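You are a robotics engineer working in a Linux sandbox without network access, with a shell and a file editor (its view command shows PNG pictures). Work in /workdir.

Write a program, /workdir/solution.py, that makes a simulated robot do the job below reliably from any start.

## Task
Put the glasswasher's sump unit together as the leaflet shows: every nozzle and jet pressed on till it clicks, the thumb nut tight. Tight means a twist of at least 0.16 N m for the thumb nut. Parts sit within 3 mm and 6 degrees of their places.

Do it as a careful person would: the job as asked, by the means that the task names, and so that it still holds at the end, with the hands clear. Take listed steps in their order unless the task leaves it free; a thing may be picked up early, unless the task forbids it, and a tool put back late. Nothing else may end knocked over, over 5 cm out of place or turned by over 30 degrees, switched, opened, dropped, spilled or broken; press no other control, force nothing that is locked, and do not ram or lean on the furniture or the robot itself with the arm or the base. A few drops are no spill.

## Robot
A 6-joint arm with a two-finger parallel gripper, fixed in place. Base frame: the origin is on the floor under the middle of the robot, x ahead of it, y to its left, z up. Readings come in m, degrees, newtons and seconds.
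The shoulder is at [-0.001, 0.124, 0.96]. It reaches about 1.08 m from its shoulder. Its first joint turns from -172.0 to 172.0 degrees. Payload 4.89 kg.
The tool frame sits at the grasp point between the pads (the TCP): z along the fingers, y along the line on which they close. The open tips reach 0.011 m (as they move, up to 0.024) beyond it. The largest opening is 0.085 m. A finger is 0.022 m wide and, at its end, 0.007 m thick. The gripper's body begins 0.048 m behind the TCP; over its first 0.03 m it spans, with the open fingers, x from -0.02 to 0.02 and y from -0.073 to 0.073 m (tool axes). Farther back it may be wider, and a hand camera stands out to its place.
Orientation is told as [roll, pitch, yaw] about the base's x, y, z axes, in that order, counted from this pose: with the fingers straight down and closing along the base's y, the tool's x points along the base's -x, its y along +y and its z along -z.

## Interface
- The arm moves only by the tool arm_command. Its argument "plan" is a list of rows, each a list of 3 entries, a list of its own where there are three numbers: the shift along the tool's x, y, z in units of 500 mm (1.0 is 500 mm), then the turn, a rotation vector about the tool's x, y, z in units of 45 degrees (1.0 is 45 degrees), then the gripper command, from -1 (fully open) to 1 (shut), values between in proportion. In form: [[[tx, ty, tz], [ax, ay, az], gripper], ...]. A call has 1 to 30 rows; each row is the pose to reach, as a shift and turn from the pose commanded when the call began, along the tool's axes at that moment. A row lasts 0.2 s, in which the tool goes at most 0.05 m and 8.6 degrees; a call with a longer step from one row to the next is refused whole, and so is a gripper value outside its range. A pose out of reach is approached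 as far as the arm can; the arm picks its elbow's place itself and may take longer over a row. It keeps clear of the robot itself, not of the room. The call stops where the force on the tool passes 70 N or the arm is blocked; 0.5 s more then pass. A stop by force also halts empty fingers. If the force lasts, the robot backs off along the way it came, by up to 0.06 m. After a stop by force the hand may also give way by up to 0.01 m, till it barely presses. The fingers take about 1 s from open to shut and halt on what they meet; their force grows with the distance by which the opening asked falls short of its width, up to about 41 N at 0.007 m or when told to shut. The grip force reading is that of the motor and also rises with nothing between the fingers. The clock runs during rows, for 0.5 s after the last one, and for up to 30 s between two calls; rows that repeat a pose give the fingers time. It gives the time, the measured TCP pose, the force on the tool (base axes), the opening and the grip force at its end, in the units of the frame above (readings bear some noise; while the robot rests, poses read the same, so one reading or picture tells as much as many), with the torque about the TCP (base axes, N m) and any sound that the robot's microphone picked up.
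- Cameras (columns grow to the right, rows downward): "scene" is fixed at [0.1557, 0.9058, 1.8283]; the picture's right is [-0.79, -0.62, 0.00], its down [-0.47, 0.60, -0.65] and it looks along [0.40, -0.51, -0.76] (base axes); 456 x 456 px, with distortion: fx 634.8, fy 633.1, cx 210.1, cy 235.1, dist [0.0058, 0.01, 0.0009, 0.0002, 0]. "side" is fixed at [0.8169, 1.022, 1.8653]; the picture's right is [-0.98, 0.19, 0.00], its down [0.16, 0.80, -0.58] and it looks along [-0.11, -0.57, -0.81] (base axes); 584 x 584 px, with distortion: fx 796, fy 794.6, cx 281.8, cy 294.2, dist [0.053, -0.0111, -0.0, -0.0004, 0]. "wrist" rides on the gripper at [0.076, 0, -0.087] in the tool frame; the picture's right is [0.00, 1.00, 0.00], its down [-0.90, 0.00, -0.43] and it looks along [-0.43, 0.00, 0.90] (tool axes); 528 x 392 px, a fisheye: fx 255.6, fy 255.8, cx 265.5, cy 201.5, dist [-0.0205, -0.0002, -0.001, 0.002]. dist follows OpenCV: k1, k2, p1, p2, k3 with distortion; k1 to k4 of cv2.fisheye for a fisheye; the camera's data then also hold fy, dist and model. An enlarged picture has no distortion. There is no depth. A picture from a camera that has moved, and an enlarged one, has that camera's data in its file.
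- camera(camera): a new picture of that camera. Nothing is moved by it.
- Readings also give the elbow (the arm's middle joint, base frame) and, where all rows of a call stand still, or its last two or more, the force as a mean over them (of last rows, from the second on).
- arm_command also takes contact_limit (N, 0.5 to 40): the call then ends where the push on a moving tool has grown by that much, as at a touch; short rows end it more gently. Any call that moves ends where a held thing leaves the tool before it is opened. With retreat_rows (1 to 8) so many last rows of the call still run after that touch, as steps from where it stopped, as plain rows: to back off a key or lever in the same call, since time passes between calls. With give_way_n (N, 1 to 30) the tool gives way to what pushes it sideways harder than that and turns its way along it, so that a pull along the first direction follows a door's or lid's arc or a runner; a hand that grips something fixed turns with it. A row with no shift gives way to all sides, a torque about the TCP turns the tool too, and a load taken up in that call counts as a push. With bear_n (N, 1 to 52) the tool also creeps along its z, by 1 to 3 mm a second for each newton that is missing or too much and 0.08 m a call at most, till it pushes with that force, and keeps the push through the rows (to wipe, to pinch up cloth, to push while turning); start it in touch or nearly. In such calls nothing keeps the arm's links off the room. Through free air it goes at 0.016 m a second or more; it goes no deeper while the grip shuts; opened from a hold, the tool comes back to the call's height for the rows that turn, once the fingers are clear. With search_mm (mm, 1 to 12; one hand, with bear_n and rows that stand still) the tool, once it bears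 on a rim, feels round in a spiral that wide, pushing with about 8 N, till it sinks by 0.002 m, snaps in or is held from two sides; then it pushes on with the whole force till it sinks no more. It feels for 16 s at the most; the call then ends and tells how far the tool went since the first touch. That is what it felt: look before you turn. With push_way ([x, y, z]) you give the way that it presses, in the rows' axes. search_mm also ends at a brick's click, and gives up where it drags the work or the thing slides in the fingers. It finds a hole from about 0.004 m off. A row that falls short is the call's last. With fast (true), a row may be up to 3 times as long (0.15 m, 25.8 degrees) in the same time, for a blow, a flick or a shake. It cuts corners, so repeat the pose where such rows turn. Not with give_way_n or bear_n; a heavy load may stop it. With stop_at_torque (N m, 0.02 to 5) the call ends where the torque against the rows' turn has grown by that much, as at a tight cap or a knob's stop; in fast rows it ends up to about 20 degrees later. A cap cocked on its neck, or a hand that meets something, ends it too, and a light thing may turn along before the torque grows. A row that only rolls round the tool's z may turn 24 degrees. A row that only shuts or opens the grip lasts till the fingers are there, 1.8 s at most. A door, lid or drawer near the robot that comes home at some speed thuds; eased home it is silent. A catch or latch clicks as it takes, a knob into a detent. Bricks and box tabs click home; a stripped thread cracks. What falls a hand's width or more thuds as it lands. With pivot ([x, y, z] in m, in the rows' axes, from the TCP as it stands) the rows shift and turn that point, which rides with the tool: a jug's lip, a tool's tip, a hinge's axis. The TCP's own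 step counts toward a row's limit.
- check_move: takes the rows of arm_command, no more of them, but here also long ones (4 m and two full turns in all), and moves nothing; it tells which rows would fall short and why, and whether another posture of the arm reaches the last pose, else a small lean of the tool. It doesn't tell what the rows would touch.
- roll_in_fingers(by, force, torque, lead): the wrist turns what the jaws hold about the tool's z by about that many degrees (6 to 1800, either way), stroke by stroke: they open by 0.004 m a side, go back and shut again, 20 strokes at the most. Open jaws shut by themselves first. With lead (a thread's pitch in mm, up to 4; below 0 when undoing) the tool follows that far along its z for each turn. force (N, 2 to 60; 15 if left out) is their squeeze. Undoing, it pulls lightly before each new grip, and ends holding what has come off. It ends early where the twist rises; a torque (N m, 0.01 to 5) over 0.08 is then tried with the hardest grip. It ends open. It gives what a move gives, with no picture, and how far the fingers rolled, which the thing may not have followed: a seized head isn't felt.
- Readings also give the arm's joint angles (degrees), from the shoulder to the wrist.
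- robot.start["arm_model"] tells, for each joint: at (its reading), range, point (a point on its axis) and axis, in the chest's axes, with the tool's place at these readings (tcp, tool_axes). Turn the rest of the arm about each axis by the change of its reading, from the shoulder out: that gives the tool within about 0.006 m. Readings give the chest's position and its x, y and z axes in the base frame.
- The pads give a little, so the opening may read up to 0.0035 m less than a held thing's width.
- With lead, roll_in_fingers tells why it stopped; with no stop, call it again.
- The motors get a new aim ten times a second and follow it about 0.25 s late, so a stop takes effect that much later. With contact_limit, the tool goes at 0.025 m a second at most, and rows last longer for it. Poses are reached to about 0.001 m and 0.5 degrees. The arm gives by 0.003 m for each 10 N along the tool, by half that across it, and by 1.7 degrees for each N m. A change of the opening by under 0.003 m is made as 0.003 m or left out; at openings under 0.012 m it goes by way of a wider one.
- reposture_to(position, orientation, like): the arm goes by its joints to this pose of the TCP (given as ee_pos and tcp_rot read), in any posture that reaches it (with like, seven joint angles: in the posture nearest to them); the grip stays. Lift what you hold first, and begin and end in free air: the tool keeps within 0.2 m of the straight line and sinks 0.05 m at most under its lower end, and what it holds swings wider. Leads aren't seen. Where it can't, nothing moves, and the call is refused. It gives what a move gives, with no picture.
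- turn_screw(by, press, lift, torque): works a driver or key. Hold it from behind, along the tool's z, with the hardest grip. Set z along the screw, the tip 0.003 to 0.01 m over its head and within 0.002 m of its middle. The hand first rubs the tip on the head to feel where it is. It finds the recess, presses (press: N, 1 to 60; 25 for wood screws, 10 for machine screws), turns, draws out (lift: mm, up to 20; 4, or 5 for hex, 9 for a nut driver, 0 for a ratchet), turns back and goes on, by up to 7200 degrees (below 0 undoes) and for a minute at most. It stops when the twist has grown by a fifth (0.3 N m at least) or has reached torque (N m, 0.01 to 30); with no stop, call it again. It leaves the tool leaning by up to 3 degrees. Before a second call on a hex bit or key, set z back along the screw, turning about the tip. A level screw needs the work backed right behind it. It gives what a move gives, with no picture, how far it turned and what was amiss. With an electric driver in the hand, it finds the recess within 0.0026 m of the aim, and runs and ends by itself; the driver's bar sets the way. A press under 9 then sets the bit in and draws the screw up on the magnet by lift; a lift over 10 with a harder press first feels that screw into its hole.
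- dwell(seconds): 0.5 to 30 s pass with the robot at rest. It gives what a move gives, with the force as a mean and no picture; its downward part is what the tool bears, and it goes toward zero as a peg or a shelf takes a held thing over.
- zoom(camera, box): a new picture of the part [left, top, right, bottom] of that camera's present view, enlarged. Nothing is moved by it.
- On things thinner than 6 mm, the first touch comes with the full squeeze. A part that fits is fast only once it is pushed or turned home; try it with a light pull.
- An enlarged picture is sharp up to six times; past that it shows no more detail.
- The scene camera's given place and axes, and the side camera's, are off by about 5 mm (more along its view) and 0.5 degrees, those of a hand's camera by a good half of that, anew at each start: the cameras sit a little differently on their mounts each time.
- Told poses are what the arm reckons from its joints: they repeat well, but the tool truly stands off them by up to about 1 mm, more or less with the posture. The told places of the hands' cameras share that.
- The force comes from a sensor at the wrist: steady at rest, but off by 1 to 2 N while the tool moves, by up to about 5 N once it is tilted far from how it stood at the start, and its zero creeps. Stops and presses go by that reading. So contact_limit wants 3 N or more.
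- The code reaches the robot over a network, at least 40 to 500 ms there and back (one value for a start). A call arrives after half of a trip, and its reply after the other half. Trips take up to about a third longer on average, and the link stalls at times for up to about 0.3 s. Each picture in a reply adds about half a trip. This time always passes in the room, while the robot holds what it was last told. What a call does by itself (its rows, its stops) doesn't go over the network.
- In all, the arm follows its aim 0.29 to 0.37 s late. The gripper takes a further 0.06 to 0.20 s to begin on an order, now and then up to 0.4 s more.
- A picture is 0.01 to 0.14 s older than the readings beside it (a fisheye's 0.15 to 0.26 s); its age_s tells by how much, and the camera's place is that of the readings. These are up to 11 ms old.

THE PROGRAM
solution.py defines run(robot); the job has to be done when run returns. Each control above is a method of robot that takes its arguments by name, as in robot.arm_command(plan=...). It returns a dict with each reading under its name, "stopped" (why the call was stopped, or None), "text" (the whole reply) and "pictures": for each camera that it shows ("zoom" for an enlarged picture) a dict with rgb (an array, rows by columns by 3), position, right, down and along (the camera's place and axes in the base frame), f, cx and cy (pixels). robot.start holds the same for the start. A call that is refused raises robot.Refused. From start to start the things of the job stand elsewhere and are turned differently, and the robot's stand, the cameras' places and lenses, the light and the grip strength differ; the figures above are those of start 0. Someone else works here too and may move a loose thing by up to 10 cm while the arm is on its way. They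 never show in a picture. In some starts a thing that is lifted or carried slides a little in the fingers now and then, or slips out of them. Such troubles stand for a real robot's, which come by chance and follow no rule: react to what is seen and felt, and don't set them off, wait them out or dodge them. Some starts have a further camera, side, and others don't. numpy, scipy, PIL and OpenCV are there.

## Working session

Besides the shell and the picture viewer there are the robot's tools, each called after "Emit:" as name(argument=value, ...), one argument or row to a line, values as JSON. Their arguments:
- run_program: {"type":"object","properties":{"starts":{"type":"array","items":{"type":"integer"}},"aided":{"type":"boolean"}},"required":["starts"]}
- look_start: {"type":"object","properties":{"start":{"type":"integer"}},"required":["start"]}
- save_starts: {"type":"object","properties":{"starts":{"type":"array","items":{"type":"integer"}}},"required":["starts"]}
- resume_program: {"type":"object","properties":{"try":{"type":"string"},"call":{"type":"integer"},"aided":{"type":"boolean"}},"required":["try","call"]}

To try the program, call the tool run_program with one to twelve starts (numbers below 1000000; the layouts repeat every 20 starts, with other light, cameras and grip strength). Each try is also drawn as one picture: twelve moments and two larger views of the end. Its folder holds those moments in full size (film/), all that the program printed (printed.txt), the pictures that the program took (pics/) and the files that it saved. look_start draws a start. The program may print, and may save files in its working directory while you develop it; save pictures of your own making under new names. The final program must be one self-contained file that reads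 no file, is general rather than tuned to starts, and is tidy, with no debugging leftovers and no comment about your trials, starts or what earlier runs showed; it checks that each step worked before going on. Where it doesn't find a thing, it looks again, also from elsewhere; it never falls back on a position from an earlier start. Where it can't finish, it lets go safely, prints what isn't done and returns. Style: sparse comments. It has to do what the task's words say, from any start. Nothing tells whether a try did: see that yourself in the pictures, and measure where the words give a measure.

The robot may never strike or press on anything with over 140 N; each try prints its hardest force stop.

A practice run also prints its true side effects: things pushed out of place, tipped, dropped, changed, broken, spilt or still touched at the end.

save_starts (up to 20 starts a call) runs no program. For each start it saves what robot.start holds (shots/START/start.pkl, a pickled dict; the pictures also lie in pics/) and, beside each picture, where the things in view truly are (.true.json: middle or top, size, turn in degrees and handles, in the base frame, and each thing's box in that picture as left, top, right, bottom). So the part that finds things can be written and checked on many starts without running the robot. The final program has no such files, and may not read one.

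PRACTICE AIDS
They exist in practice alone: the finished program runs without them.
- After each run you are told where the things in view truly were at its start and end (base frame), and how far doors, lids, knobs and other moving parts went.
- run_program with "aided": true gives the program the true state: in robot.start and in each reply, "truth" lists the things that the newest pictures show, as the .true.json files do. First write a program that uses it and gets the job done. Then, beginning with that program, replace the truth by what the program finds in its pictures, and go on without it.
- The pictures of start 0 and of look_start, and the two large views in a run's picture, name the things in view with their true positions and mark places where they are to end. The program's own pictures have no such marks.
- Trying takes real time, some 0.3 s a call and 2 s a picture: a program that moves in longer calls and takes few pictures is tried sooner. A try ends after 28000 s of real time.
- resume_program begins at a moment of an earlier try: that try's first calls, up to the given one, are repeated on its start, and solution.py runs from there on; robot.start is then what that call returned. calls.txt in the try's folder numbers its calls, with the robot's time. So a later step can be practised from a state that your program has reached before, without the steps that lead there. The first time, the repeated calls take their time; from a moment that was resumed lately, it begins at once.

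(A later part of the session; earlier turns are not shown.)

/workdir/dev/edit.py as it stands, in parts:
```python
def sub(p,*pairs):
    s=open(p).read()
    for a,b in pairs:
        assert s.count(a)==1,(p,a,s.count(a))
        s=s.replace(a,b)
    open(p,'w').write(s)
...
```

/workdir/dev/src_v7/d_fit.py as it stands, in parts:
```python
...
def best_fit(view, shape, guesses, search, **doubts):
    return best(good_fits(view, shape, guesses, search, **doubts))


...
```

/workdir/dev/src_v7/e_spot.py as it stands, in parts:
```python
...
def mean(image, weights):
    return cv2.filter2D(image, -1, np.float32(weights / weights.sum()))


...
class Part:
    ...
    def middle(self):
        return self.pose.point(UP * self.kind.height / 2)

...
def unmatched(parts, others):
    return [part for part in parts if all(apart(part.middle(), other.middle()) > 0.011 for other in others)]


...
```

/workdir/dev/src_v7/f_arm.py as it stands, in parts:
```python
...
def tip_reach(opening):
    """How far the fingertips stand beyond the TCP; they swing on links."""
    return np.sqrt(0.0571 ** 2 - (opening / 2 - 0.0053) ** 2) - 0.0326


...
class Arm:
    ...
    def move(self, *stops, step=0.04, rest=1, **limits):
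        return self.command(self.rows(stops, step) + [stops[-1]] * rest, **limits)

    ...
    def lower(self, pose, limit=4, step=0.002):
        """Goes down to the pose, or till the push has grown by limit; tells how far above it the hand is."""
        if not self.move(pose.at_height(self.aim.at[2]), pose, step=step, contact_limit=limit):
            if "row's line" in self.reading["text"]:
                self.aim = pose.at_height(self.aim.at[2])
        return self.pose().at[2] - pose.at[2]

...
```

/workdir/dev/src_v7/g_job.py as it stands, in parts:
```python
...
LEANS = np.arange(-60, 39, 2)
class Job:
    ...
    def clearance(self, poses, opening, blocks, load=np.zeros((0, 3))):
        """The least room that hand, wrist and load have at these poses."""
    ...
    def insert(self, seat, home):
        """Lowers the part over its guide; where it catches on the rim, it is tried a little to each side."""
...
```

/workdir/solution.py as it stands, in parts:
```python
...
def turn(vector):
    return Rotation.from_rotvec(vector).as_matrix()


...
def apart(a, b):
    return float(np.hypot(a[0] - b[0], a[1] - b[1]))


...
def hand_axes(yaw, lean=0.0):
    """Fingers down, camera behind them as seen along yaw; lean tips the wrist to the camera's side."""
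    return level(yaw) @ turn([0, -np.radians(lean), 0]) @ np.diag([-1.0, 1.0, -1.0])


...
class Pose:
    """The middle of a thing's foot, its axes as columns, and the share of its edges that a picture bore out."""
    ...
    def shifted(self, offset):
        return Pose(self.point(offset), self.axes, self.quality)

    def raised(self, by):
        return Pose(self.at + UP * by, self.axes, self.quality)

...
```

Emit:
run_program(
  starts=[122],
)

```text
start 122: the program ran to its end; ended at 133 s after 67 calls; force stops 0; side effects: none; picture: runs/062_start122/film.png
truly, at the start (base frame, m): sump plate middle [0.567, 0.034, 0.799], turned -90.0 degrees; fine filter middle [0.675, -0.194, 0.744], turned -90.0 degrees; scrap strainer middle [0.382, -0.293, 0.74], turned -103.0 degrees; overflow pipe middle [0.651, -0.43, 0.745], turned 73.0 degrees; bearing ring middle [0.65, 0.243, 0.736], turned -91.0 degrees; wash arm middle [0.567, 0.379, 0.739], turned 179.0 degrees; spacer bush middle [0.391, 0.006, 0.728], turned -146.0 degrees; rinse arm middle [0.566, 0.311, 0.737], turned 179.0 degrees; bearing ring middle [0.575, 0.244, 0.736], turned -91.0 degrees; wash nozzle middle [0.44, -0.183, 0.734], turned 124.0 degrees; wash nozzle middle [0.581, -0.421, 0.728], turned -37.0 degrees; wash nozzle middle [0.421, 0.064, 0.728], turned -93.0 degrees; wash nozzle middle [0.389, -0.059, 0.728], turned -23.0 degrees; rinse jet middle [0.439, -0.224, 0.734], turned -51.0 degrees; rinse jet middle [0.391, -0.128, 0.728], turned 103.0 degrees; rinse jet middle [0.489, -0.436, 0.728], turned -84.0 degrees
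truly, at the end (base frame, m): sump plate middle [0.567, 0.034, 0.799], turned -90.0 degrees; fine filter middle [0.675, -0.194, 0.744], turned -90.0 degrees; scrap strainer middle [0.382, -0.293, 0.74], turned -103.0 degrees; overflow pipe middle [0.517, -0.052, 0.767], turned 123.0 degrees; bearing ring middle [0.65, 0.243, 0.736], turned -91.0 degrees; wash arm middle [0.567, 0.379, 0.739], turned 179.0 degrees; spacer bush middle [0.391, 0.006, 0.728], turned -146.0 degrees; rinse arm middle [0.566, 0.311, 0.737], turned 179.0 degrees; bearing ring middle [0.575, 0.244, 0.736], turned -91.0 degrees; wash nozzle middle [0.44, -0.183, 0.734], turned 124.0 degrees; wash nozzle middle [0.581, -0.421, 0.728], turned -37.0 degrees; wash nozzle middle [0.421, 0.064, 0.728], turned -93.0 degrees; wash nozzle middle [0.389, -0.059, 0.728], turned -23.0 degrees; rinse jet middle [0.439, -0.224, 0.734], turned -51.0 degrees; rinse jet middle [0.391, -0.128, 0.728], turned 103.0 degrees; rinse jet middle [0.489, -0.436, 0.728], turned -84.0 degrees
Trying again: something is in the way on the tray
Not done: test: giving up with the filter in hand.
Not fitted: fine filter, scrap strainer, bearing ring, wash arm, wash nozzle, wash nozzle, wash nozzle, wash nozzle, spacer bush, rinse arm, bearing ring, thumb nut, rinse jet, rinse jet, rinse jet, rinse jet
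```

```bash
cd /workdir && python3 dev/final.py && python3 -m py_compile solution.py && cp solution.py dev/solution_final1.py && grep -n "#" solution.py; grep -nE "open\(|pickle|imwrite|truth|print\(|sleep|start[0-9]" solution.py; awk 'length>120{print NR": "length}' solution.py | tr '\n' ' '; awk 'NF==0{b++; if(b>2)print "blank",NR; next}{b=0}' solution.py; grep -n '"""' solution.py | grep -iE "trial|tried|earlier run|test|practice"
```

```text
unused def run
1904 lines; longest 125
714:        score = score + np.linspace(0, 0.001, score.size).reshape(score.shape)  # breaks ties
1079:# From the best to the worst: the hand's lean, how far off the fingers' middle a part is taken, and whether over a rim.
1094:    # Getting about
1163:    # Looking
1344:    # Taking
1583:    # Fitting
1844:    # The whole job
673:    def is_open(self, at):
827:            if axes is not None and room.is_open(at) and view.shows(view.project(rim)).all():
1253:            return (room.is_open(at) and not any(part.in_sight(view.eye, at - view.eye) for part in self.known())
1868:                print("Trying again:", setback)
1901:        print(f"Not done: {failure}.")
1902:        print("Not fitted:", ", ".join(seat.kind.name for seat in LEAFLET if seat not in job.fitted) or "nothing")
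468: 121 743: 122 913: 121 1242: 125 1370: 121 1553: 123 1687: 122 1697: 124 1853: 125 blank 555
blank 556
1679:        """Lowers the part over its guide; where it catches on the rim, it is tried a little to each side."""
```

```bash
cd /workdir && for n in 468 743 913 1242 1370 1553 1687 1697 1853; do sed -n "${n}p" solution.py; done; cat src/e_spot.py
```

```text
        pose = best_fit(view, shape[:1], [pose.raised(z) for z in np.linspace(-rise, rise, 7)], 0.012 + rise / 2, sway=4)
            score = np.maximum(score, mean(marks * self.paints[kind.colour], near * np.exp(-0.4 * (cells @ across) ** 2)))
CALIBRATION = [(90, 0, 0.03, 0.17), (90, 0, 0, 0.035), (90, 0, 0.076, 0.035), (0, 0, 0.076, 0.035), (0, -22, 0.02, 0.04),
            if old.kind is new.kind is not but and apart(old.middle(), new.middle()) < 0.12 and unmatched([new], self.loose):
        return [(Pose(tips, hand_axes(yaw, lean)).shifted([-inset, 0, -tip_reach(width)]), width) for yaw, width in ways]
        hands = [Pose(np.zeros(3), turn([roll, 0, 0]) @ hand_axes(0, lean)) for roll in {0, -most, most} for lean in LEANS]
            left = arm.lower(aim, 4 if seat.proud else min(4 + k / 2, 8), 0.003 if seat.mouth > 0.03 else 0.0015) - 0.0015
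        """Pushes down in steps, against the arm's drift, till the part has clicked and sits flat, or slides in the fingers.
        arm.move(next((pose for pose in poses if self.clearance([pose], opening, blocks, load) > 0.01), poses[0]), step=0.01)


HUES = {"red": 2, "yellow": 47, "blue": 215}


class TopView:
    """The part of a picture within radius of a point, as seen from straight above with pixels of 1 mm."""

    def __init__(self, view, around, radius, fallen=False):
        self.view = view
        self.points = grid(around + UP * 0.02, np.eye(3), radius + 0.03, radius + 0.03, MM)
        pixels = view.project(self.points)
        flat, shown = sample(view.smooth, pixels), view.shows(pixels)
        self.inside = shown & (np.linalg.norm((self.points - around)[..., :2], axis=2) < radius)
        self.flat, self.field = flat, edge_field(flat)
        hue, saturation, value = hsv(flat)
        shade = value / (cv2.medianBlur(value.astype(np.uint8), 91) + 1.0)
        plain = saturation < np.where(is_green(flat), 0.24, 0.3)
        lines = np.ones((1, 7)), np.ones((7, 1)), np.eye(5), np.eye(5)[::-1]
        dots = value < 0.9 * np.min([cv2.morphologyEx(value, cv2.MORPH_CLOSE, np.uint8(line)) for line in lines], 0)
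        yellow = (np.abs(hue - HUES["yellow"]) < 15) & (saturation > 0.42)
        paints = {"pitch": shade < 0.27,
                  "black": (shade > 0.27) & (shade < 0.68) & (saturation * value < 18),
                  "white": plain & (shade > 1.15),
                  "grey": plain & (shade > 0.7),
                  "dotted": plain & ndimage.binary_dilation(dots, iterations=5),
                  "blue": (np.abs(hue - HUES["blue"]) < 22) & (saturation > 0.4),
                  "yellow": yellow,
                  "brass": ndimage.binary_dilation(yellow, iterations=4, mask=value > 235),
                  "red": (np.abs(wrap(hue - HUES["red"])) < 14) & (saturation > 0.38)}
        if fallen:
            paints["pitch"] = paints["black"] = paints["pitch"] | paints["black"]
            paints["white"] = paints["grey"]
        self.paints = {colour: np.float32(mask & shown) for colour, mask in paints.items()}

    def peaks(self, score, least, spacing):
        """Rays to the peaks of a score, the best first, each with its height."""
        score = score + np.linspace(0, 0.001, score.size).reshape(score.shape)  # breaks ties
        peaks = (score > least) & (score == cv2.dilate(score, np.ones((int(spacing),) * 2))) & self.inside
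        order = np.argsort(-score[peaks])
        return list(zip(self.points[peaks][order] - self.view.eye, score[peaks][order]))

    def faces(self, kind):
        """How much each place looks like a round face of the kind's size and colour."""
        inner, outer, height = kind.face
        depth = self.view.eye[2] - self.points[0, 0, 2]
        y, x = np.mgrid[-32:33, -32:33] * (depth + 0.017 - height * MM) / depth
        r, bearing = np.hypot(x, y), np.arctan2(y, x)
        rims = sum(np.exp(-0.5 * (r - rim) ** 2) for rim in (inner, outer) if rim)
        roundness = sum(cv2.filter2D(self.field[..., k], -1, np.float32(rims * wave(2 * bearing) / rims.sum()))
                        for k, wave in enumerate((np.cos, np.sin)))
        painted = mean(self.paints[kind.colour], (r >= inner) & (r < outer - 0.5))
        return (roundness + 0.3 * painted) * (painted > 0.5)

    def patches(self, kind):
        """How much each place looks like a lone patch of the kind's size and colour, of whatever outline."""
        r, span = np.hypot(*np.mgrid[-45:46, -45:46]) * MM, kind.span()
        core, around = np.maximum(1 - (r / span) ** 2, 0), (r > span) & (r < span + 0.012)
        return mean(self.paints[kind.colour], core) - 1.5 * mean(self.paints[kind.colour], around)

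    def stripes(self, kind):
        """How much each place looks like the middle of an arm's bar."""
        cells, score = np.mgrid[-130:131, -130:131].transpose(1, 2, 0), 0
        near = np.linalg.norm(cells, axis=2) * MM < kind.bar.length / 2
        for across in (level(yaw)[0, :2] for yaw in range(0, 180, 2)):
            marks = stripe(lambda aside: np.roll(self.flat, np.int32(np.round(across * aside / MM)), (0, 1)), kind)
            score = np.maximum(score, mean(marks * self.paints[kind.colour], near * np.exp(-0.4 * (cells @ across) ** 2)))
        return score


def mean(image, weights):
    return cv2.filter2D(image, -1, np.float32(weights / weights.sum()))


def stripe(colours, kind):
    """How clearly a line runs along an arm's bar, from 0 to 1; colours gives what is seen so far aside from it."""
    left, right, inner_left, inner_right = (np.log(colours(kind.radius * k) + 15) for k in (0.8, -0.8, 0.25, -0.25))
    contrast = np.minimum(np.linalg.norm(inner_left - left, axis=2), np.linalg.norm(inner_right - right, axis=2))
    return np.clip((contrast - np.linalg.norm(inner_left - inner_right, axis=2)) / 0.2, 0, 1)


def bar_axes(view, kind, at):
    """Which way an arm with its hub at that place points, or None where no bar leaves the hub."""
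    angles = np.radians(np.arange(0, 180, 0.5))[:, None, None]
    along = np.concatenate([np.cos(angles), np.sin(angles), 0 * angles], 2)
    spine = at + UP * kind.bar.height + along * np.outer([-1, 1], np.arange(0.028, 0.12, 0.004)).reshape(-1, 1)
    marks = stripe(lambda aside: view.colours(spine + np.cross(UP, along) * aside), kind)
    score = ndimage.gaussian_filter1d(np.mean(marks * view.shows(view.project(spine)), 1), 2, mode="wrap")
    return level(score.argmax() / 2) if score.max() > 0.3 else None


@dataclass(eq=False)
class Part:
    kind: Kind
    pose: Pose
    score: float = 0.0

    def top(self):
        return self.pose.point(UP * self.kind.height)

    def middle(self):
        return self.pose.point(UP * self.kind.height / 2)

    def bottom(self):
        """The point under the middle that is level with the lowest one."""
        slant = np.radians(tilt(self.pose.axes))
        lowest = (self.kind.shape[0].profile @ [-np.sin(slant), np.cos(slant)]).min(initial=0)
        return np.append(self.middle()[:2], self.pose.at[2] + lowest)

    def stands(self):
        return tilt(self.pose.axes) < 35

    def in_sight(self, eye, ray):
        return min(off_line(point, eye, ray) for point in (self.pose.at, self.middle(), self.top())) < self.kind.radius

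    def blocks(self):
        radius, bar = self.kind.radius, self.kind.bar
        hub = Block(self.pose, (radius, radius), self.kind.height, radius)
        return [hub, Block(self.pose, (bar.length / 2, bar.width / 2), bar.height)] if bar else [hub]

    def obstacles(self):
        if self.stands():
            return self.blocks()
        thick, axes = np.hypot(self.kind.radius, self.kind.height / 2), level(heading(self.pose.axes[:, 0]))
        return [Block(Pose(self.middle(), axes), (self.kind.span(), thick), thick, thick)]


def strongest(parts, position):
    """Of the parts that claim the same position, the ones that are seen best."""
    kept = []
    for part in sorted(parts, key=lambda part: -part.score):
        if all(apart(position(part), position(other)) > 0.7 * (part.kind.radius + other.kind.radius) for other in kept):
            kept.append(part)
    return kept


def unmatched(parts, others):
    return [part for part in parts if all(apart(part.middle(), other.middle()) > 0.011 for other in others)]


def spot(view, room, around, radius):
    """The loose parts that stand upright within radius of a point on the table."""
    top, found = TopView(view, around, radius), []
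    for kind in KINDS:
        rise = UP * kind.face[2] * MM
        rail = RAIL_HEIGHT * (kind is RING)
        for ray, score in top.peaks(top.faces(kind), 0.33, 3 * kind.face[1])[:kind.count + 3]:
            at = room.landing(view, ray, rail + rise[2]) + UP * rail
            axes = bar_axes(view, kind, at) if kind.pegs else np.eye(3)
            rim = grid(at + rise, np.eye(3), kind.radius, kind.radius, 1.99 * kind.radius)
            if axes is not None and room.is_open(at) and view.shows(view.project(rim)).all():
                pose = fit(view, kind.shape, Pose(at, axes), 0.004, spin=2 if kind.pegs else 0)
                if pose.quality > 0.55:
                    found.append(Part(kind, pose, pose.quality + score + 0.4 * bool(kind.pegs)))
    return strongest(found, lambda part: view.at_height(part.top() - view.eye, room.table))


def hints(view, kind, around, radius):
    """Rays to what might be a fallen part of that kind, each with its score."""
    top = TopView(view, around, radius, fallen=True)
    score = np.maximum(top.faces(kind) - 0.3, top.stripes(kind) if kind.pegs else top.patches(kind))
    return top.peaks(score, 0.25, np.hypot(2 * kind.radius, kind.height) / MM)


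def recognise_arm(view, room, kind, at):
    """The best fitting pose of an arm near that point; it may have rolled over and lie across other things."""
    axes, ray = bar_axes(view, kind, at - UP * kind.bar.height), at - view.eye
    if axes is None:
        return Pose(at, np.eye(3))
    hinge = unit(np.cross(ray, axes[:, 0]))
    upright = fit_bar(view, kind.shape, Pose(at - UP * kind.height / 2, axes), 0.03)
    pegs = agreement(view, kind.shape[1:], upright) * (upright.at[2] > room.table - 0.005)
    upright.quality = min(agreement(view, kind.shape, upright), 1.5 * pegs)
    fits = [upright]
    for roll in (55, -55, 72, -72, 90, -90, 108, -108) + (170, -170) * bool(pegs < 0.4):
        rolled = Pose(np.zeros(3), axes @ turn([np.radians(roll), 0, 0])).shifted(-UP * kind.bar.height / 2)
        guesses = [rolled.turned(0, turn(hinge * pitch), view.at_height(ray, room.floor(at) + kind.radius + rise))
                   for rise in np.arange(0, 0.03, 0.006) for pitch in np.radians(np.arange(-12, 13, 3))]
        shape = kind.fallen(abs(roll))
        fits.append(best_fit(view, shape, guesses, 0.025, rise=0.005, sway=5, spin=2))
        fits[-1].quality = agreement(view, shape, fits[-1]) * distinctness(view, shape, fits[-1])
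    note("arm fits", round(float(pegs), 2).__str__(), [round(float(pose.quality), 2) for pose in fits])
    return best(fits)


def distinctness(view, shape, pose):
    """0 for an outline that would fit as well a little farther along some straight edge, else 1."""
    score = matches(view, shape, pose, 0.012)[0]
    return np.clip(2.5 * (1 - max(score[[0, -1]].max(), score[:, [0, -1]].max()) / max(score.max(), 1e-6)), 0, 1)


def overlaps(view, kind, poses):
    """How well a brightly coloured part at each pose would cover the patch of its colour, from 0 to 1."""
    if kind.colour not in HUES:
        return 0
    hue, saturation, _ = hsv(view.smooth)
    painted, shares = (np.abs(wrap(hue - HUES[kind.colour])) < 20) & (saturation > 0.4), []
    for pose in poses:
        pixels = np.vstack([outline(view, kind.shape, pose)[1], view.project(pose.at)])
        body = cv2.fillConvexPoly(np.zeros(hue.shape, np.uint8), cv2.convexHull(np.int32(pixels.round())), 1)
        shares.append((body & painted).sum() / (1 + (body | painted & cv2.dilate(body, np.ones((15, 15)))).sum()))
    return np.array(shares)


def is_there(view, kind, seen):
    """Whether a fit at a seat shows the part, and not the empty guide or what lies behind it."""
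    if kind in (NOZZLE, JET):
        return seen.quality > 0.25 and overlaps(view, kind, [seen])[0] > 0.7
    deck = view.colours(grid(seen.point(UP * kind.face[2] * MM), np.eye(3), 0.015, 0.015, MM))
    return seen.quality > 0.43 and (kind is not STRAINER or np.median(hsv(deck)[1]) < 0.4)


def recognise(view, room, kind, at):
    """The best fitting pose of a part near that point, however it has come to rest."""
    if kind.pegs:
        return recognise_arm(view, room, kind, at)
    fits = []
    for slant in np.radians((0, 20, 45, 70, 90) + (110, 135, 160, 180) * (kind not in EITHER_WAY_UP)):
        guesses = []
        for yaw in np.linspace(0, 360, 4 * int(np.sin(slant) * max(kind.span() / 0.003, 9)) or 1, endpoint=False):
            part = Part(kind, Pose(np.zeros(3), level(yaw) @ turn([0, slant, 0])))
            for rail in (0, RAIL_HEIGHT) if slant == 0 else (0,):
                under = room.landing(view, at - view.eye, rail + (part.middle() - part.bottom())[2])
                guesses.append(Pose(under + UP * rail - part.bottom(), part.pose.axes))
        fits += good_fits(view, kind.shape, guesses, 0.012, rise=0.002, sway=10, spin=6)
    for pose in fits:
        pose.quality *= distinctness(view, kind.shape, pose) if pose.quality > 0.35 else 1
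    slants = np.array([tilt(pose.axes) for pose in fits])
    unlikely = 0.08 * (np.abs(wrap(slants, 90)) > 10) + 0.05 * (slants > 120)
    return fits[np.argmax([pose.quality for pose in fits] - unlikely + 1.5 * overlaps(view, kind, fits))]
```

```bash
cd /workdir/dev && cat > /tmp/e.py <<'EOF'
import sys, re; sys.path.insert(0, '.')
from edit import *
sub('../src/d_fit.py', ("""        pose = best_fit(view, shape[:1], [pose.raised(z) for z in np.linspace(-rise, rise, 7)], 0.012 + rise / 2, sway=4)
""", """        guesses = [pose.raised(z) for z in np.linspace(-rise, rise, 7)]
        pose = best_fit(view, shape[:1], guesses, 0.012 + rise / 2, sway=4)
"""))
sub('../src/e_spot.py', ("""            score = np.maximum(score, mean(marks * self.paints[kind.colour], near * np.exp(-0.4 * (cells @ across) ** 2)))
""", """            spine = near * np.exp(-0.4 * (cells @ across) ** 2)
            score = np.maximum(score, mean(marks * self.paints[kind.colour], spine))
"""))
sub('../src/f_arm.py', ("""CALIBRATION = [(90, 0, 0.03, 0.17), (90, 0, 0, 0.035), (90, 0, 0.076, 0.035), (0, 0, 0.076, 0.035), (0, -22, 0.02, 0.04),
               (0, 20, 0.02, 0.04), (0, 0, 0, 0.035), (-90, 0, 0, 0.035), (-90, 0, 0.076, 0.035), (-90, 0, 0.03, 0.17)]
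""", """# The hand's yaw and lean, and how far it is ahead of the spindle and above it.
CALIBRATION = [(90, 0, 0.03, 0.17), (90, 0, 0, 0.035), (90, 0, 0.076, 0.035),
               (0, 0, 0.076, 0.035), (0, -22, 0.02, 0.04), (0, 20, 0.02, 0.04), (0, 0, 0, 0.035),
               (-90, 0, 0, 0.035), (-90, 0, 0.076, 0.035), (-90, 0, 0.03, 0.17)]
"""))
sub('../src/g_job.py',
("""            if old.kind is new.kind is not but and apart(old.middle(), new.middle()) < 0.12 and unmatched([new], self.loose):
""", """            near = apart(old.middle(), new.middle()) < 0.12
            if old.kind is new.kind is not but and near and unmatched([new], self.loose):
"""),
("""        return [(Pose(tips, hand_axes(yaw, lean)).shifted([-inset, 0, -tip_reach(width)]), width) for yaw, width in ways]
""", """        return [(Pose(tips, hand_axes(yaw, lean)).shifted([-inset, 0, -tip_reach(width)]), width)
                for yaw, width in ways]
"""),
("""        hands = [Pose(np.zeros(3), turn([roll, 0, 0]) @ hand_axes(0, lean)) for roll in {0, -most, most} for lean in LEANS]
""", """        hands = [Pose(np.zeros(3), turn([roll, 0, 0]) @ hand_axes(0, lean))
                 for roll in {0, -most, most} for lean in LEANS]
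"""),
("""            left = arm.lower(aim, 4 if seat.proud else min(4 + k / 2, 8), 0.003 if seat.mouth > 0.03 else 0.0015) - 0.0015
""", """            push = 4 if seat.proud else min(4 + k / 2, 8)
            left = arm.lower(aim, push, 0.003 if seat.mouth > 0.03 else 0.0015) - 0.0015
"""),
('''        """Pushes down in steps, against the arm's drift, till the part has clicked and sits flat, or slides in the fingers.
        Gives the hand's last pose, raised by what the peg gave way."""
''', '''        """Pushes down in steps, against the arm's drift, till the part has clicked and sits flat, or slides in the
        fingers. Gives the hand's last pose, raised by what the peg gave way."""
'''),
("""        arm.move(next((pose for pose in poses if self.clearance([pose], opening, blocks, load) > 0.01), poses[0]), step=0.01)
""", """        clear = (pose for pose in poses if self.clearance([pose], opening, blocks, load) > 0.01)
        arm.move(next(clear, poses[0]), step=0.01)
"""))
s = open('../src/e_room.py').read(); open('../src/e_room.py', 'w').write(re.sub(r'\n{4,}', '\n\n\n', s))
EOF
python3 /tmp/e.py && cd .. && python3 dev/final.py && diff dev/solution_final1.py solution.py | grep -c '^>' ; awk 'NF==0{b++; if(b>2)print "blank",NR; next}{b=0}' solution.py; cp solution.py dev/solution_final2.py; cp -r src dev/src_v8; md5sum solution.py
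```

```text
unused def run
1911 lines; longest 120
20
4407457853350e64e038b5882bfeb5ff  solution.py
```

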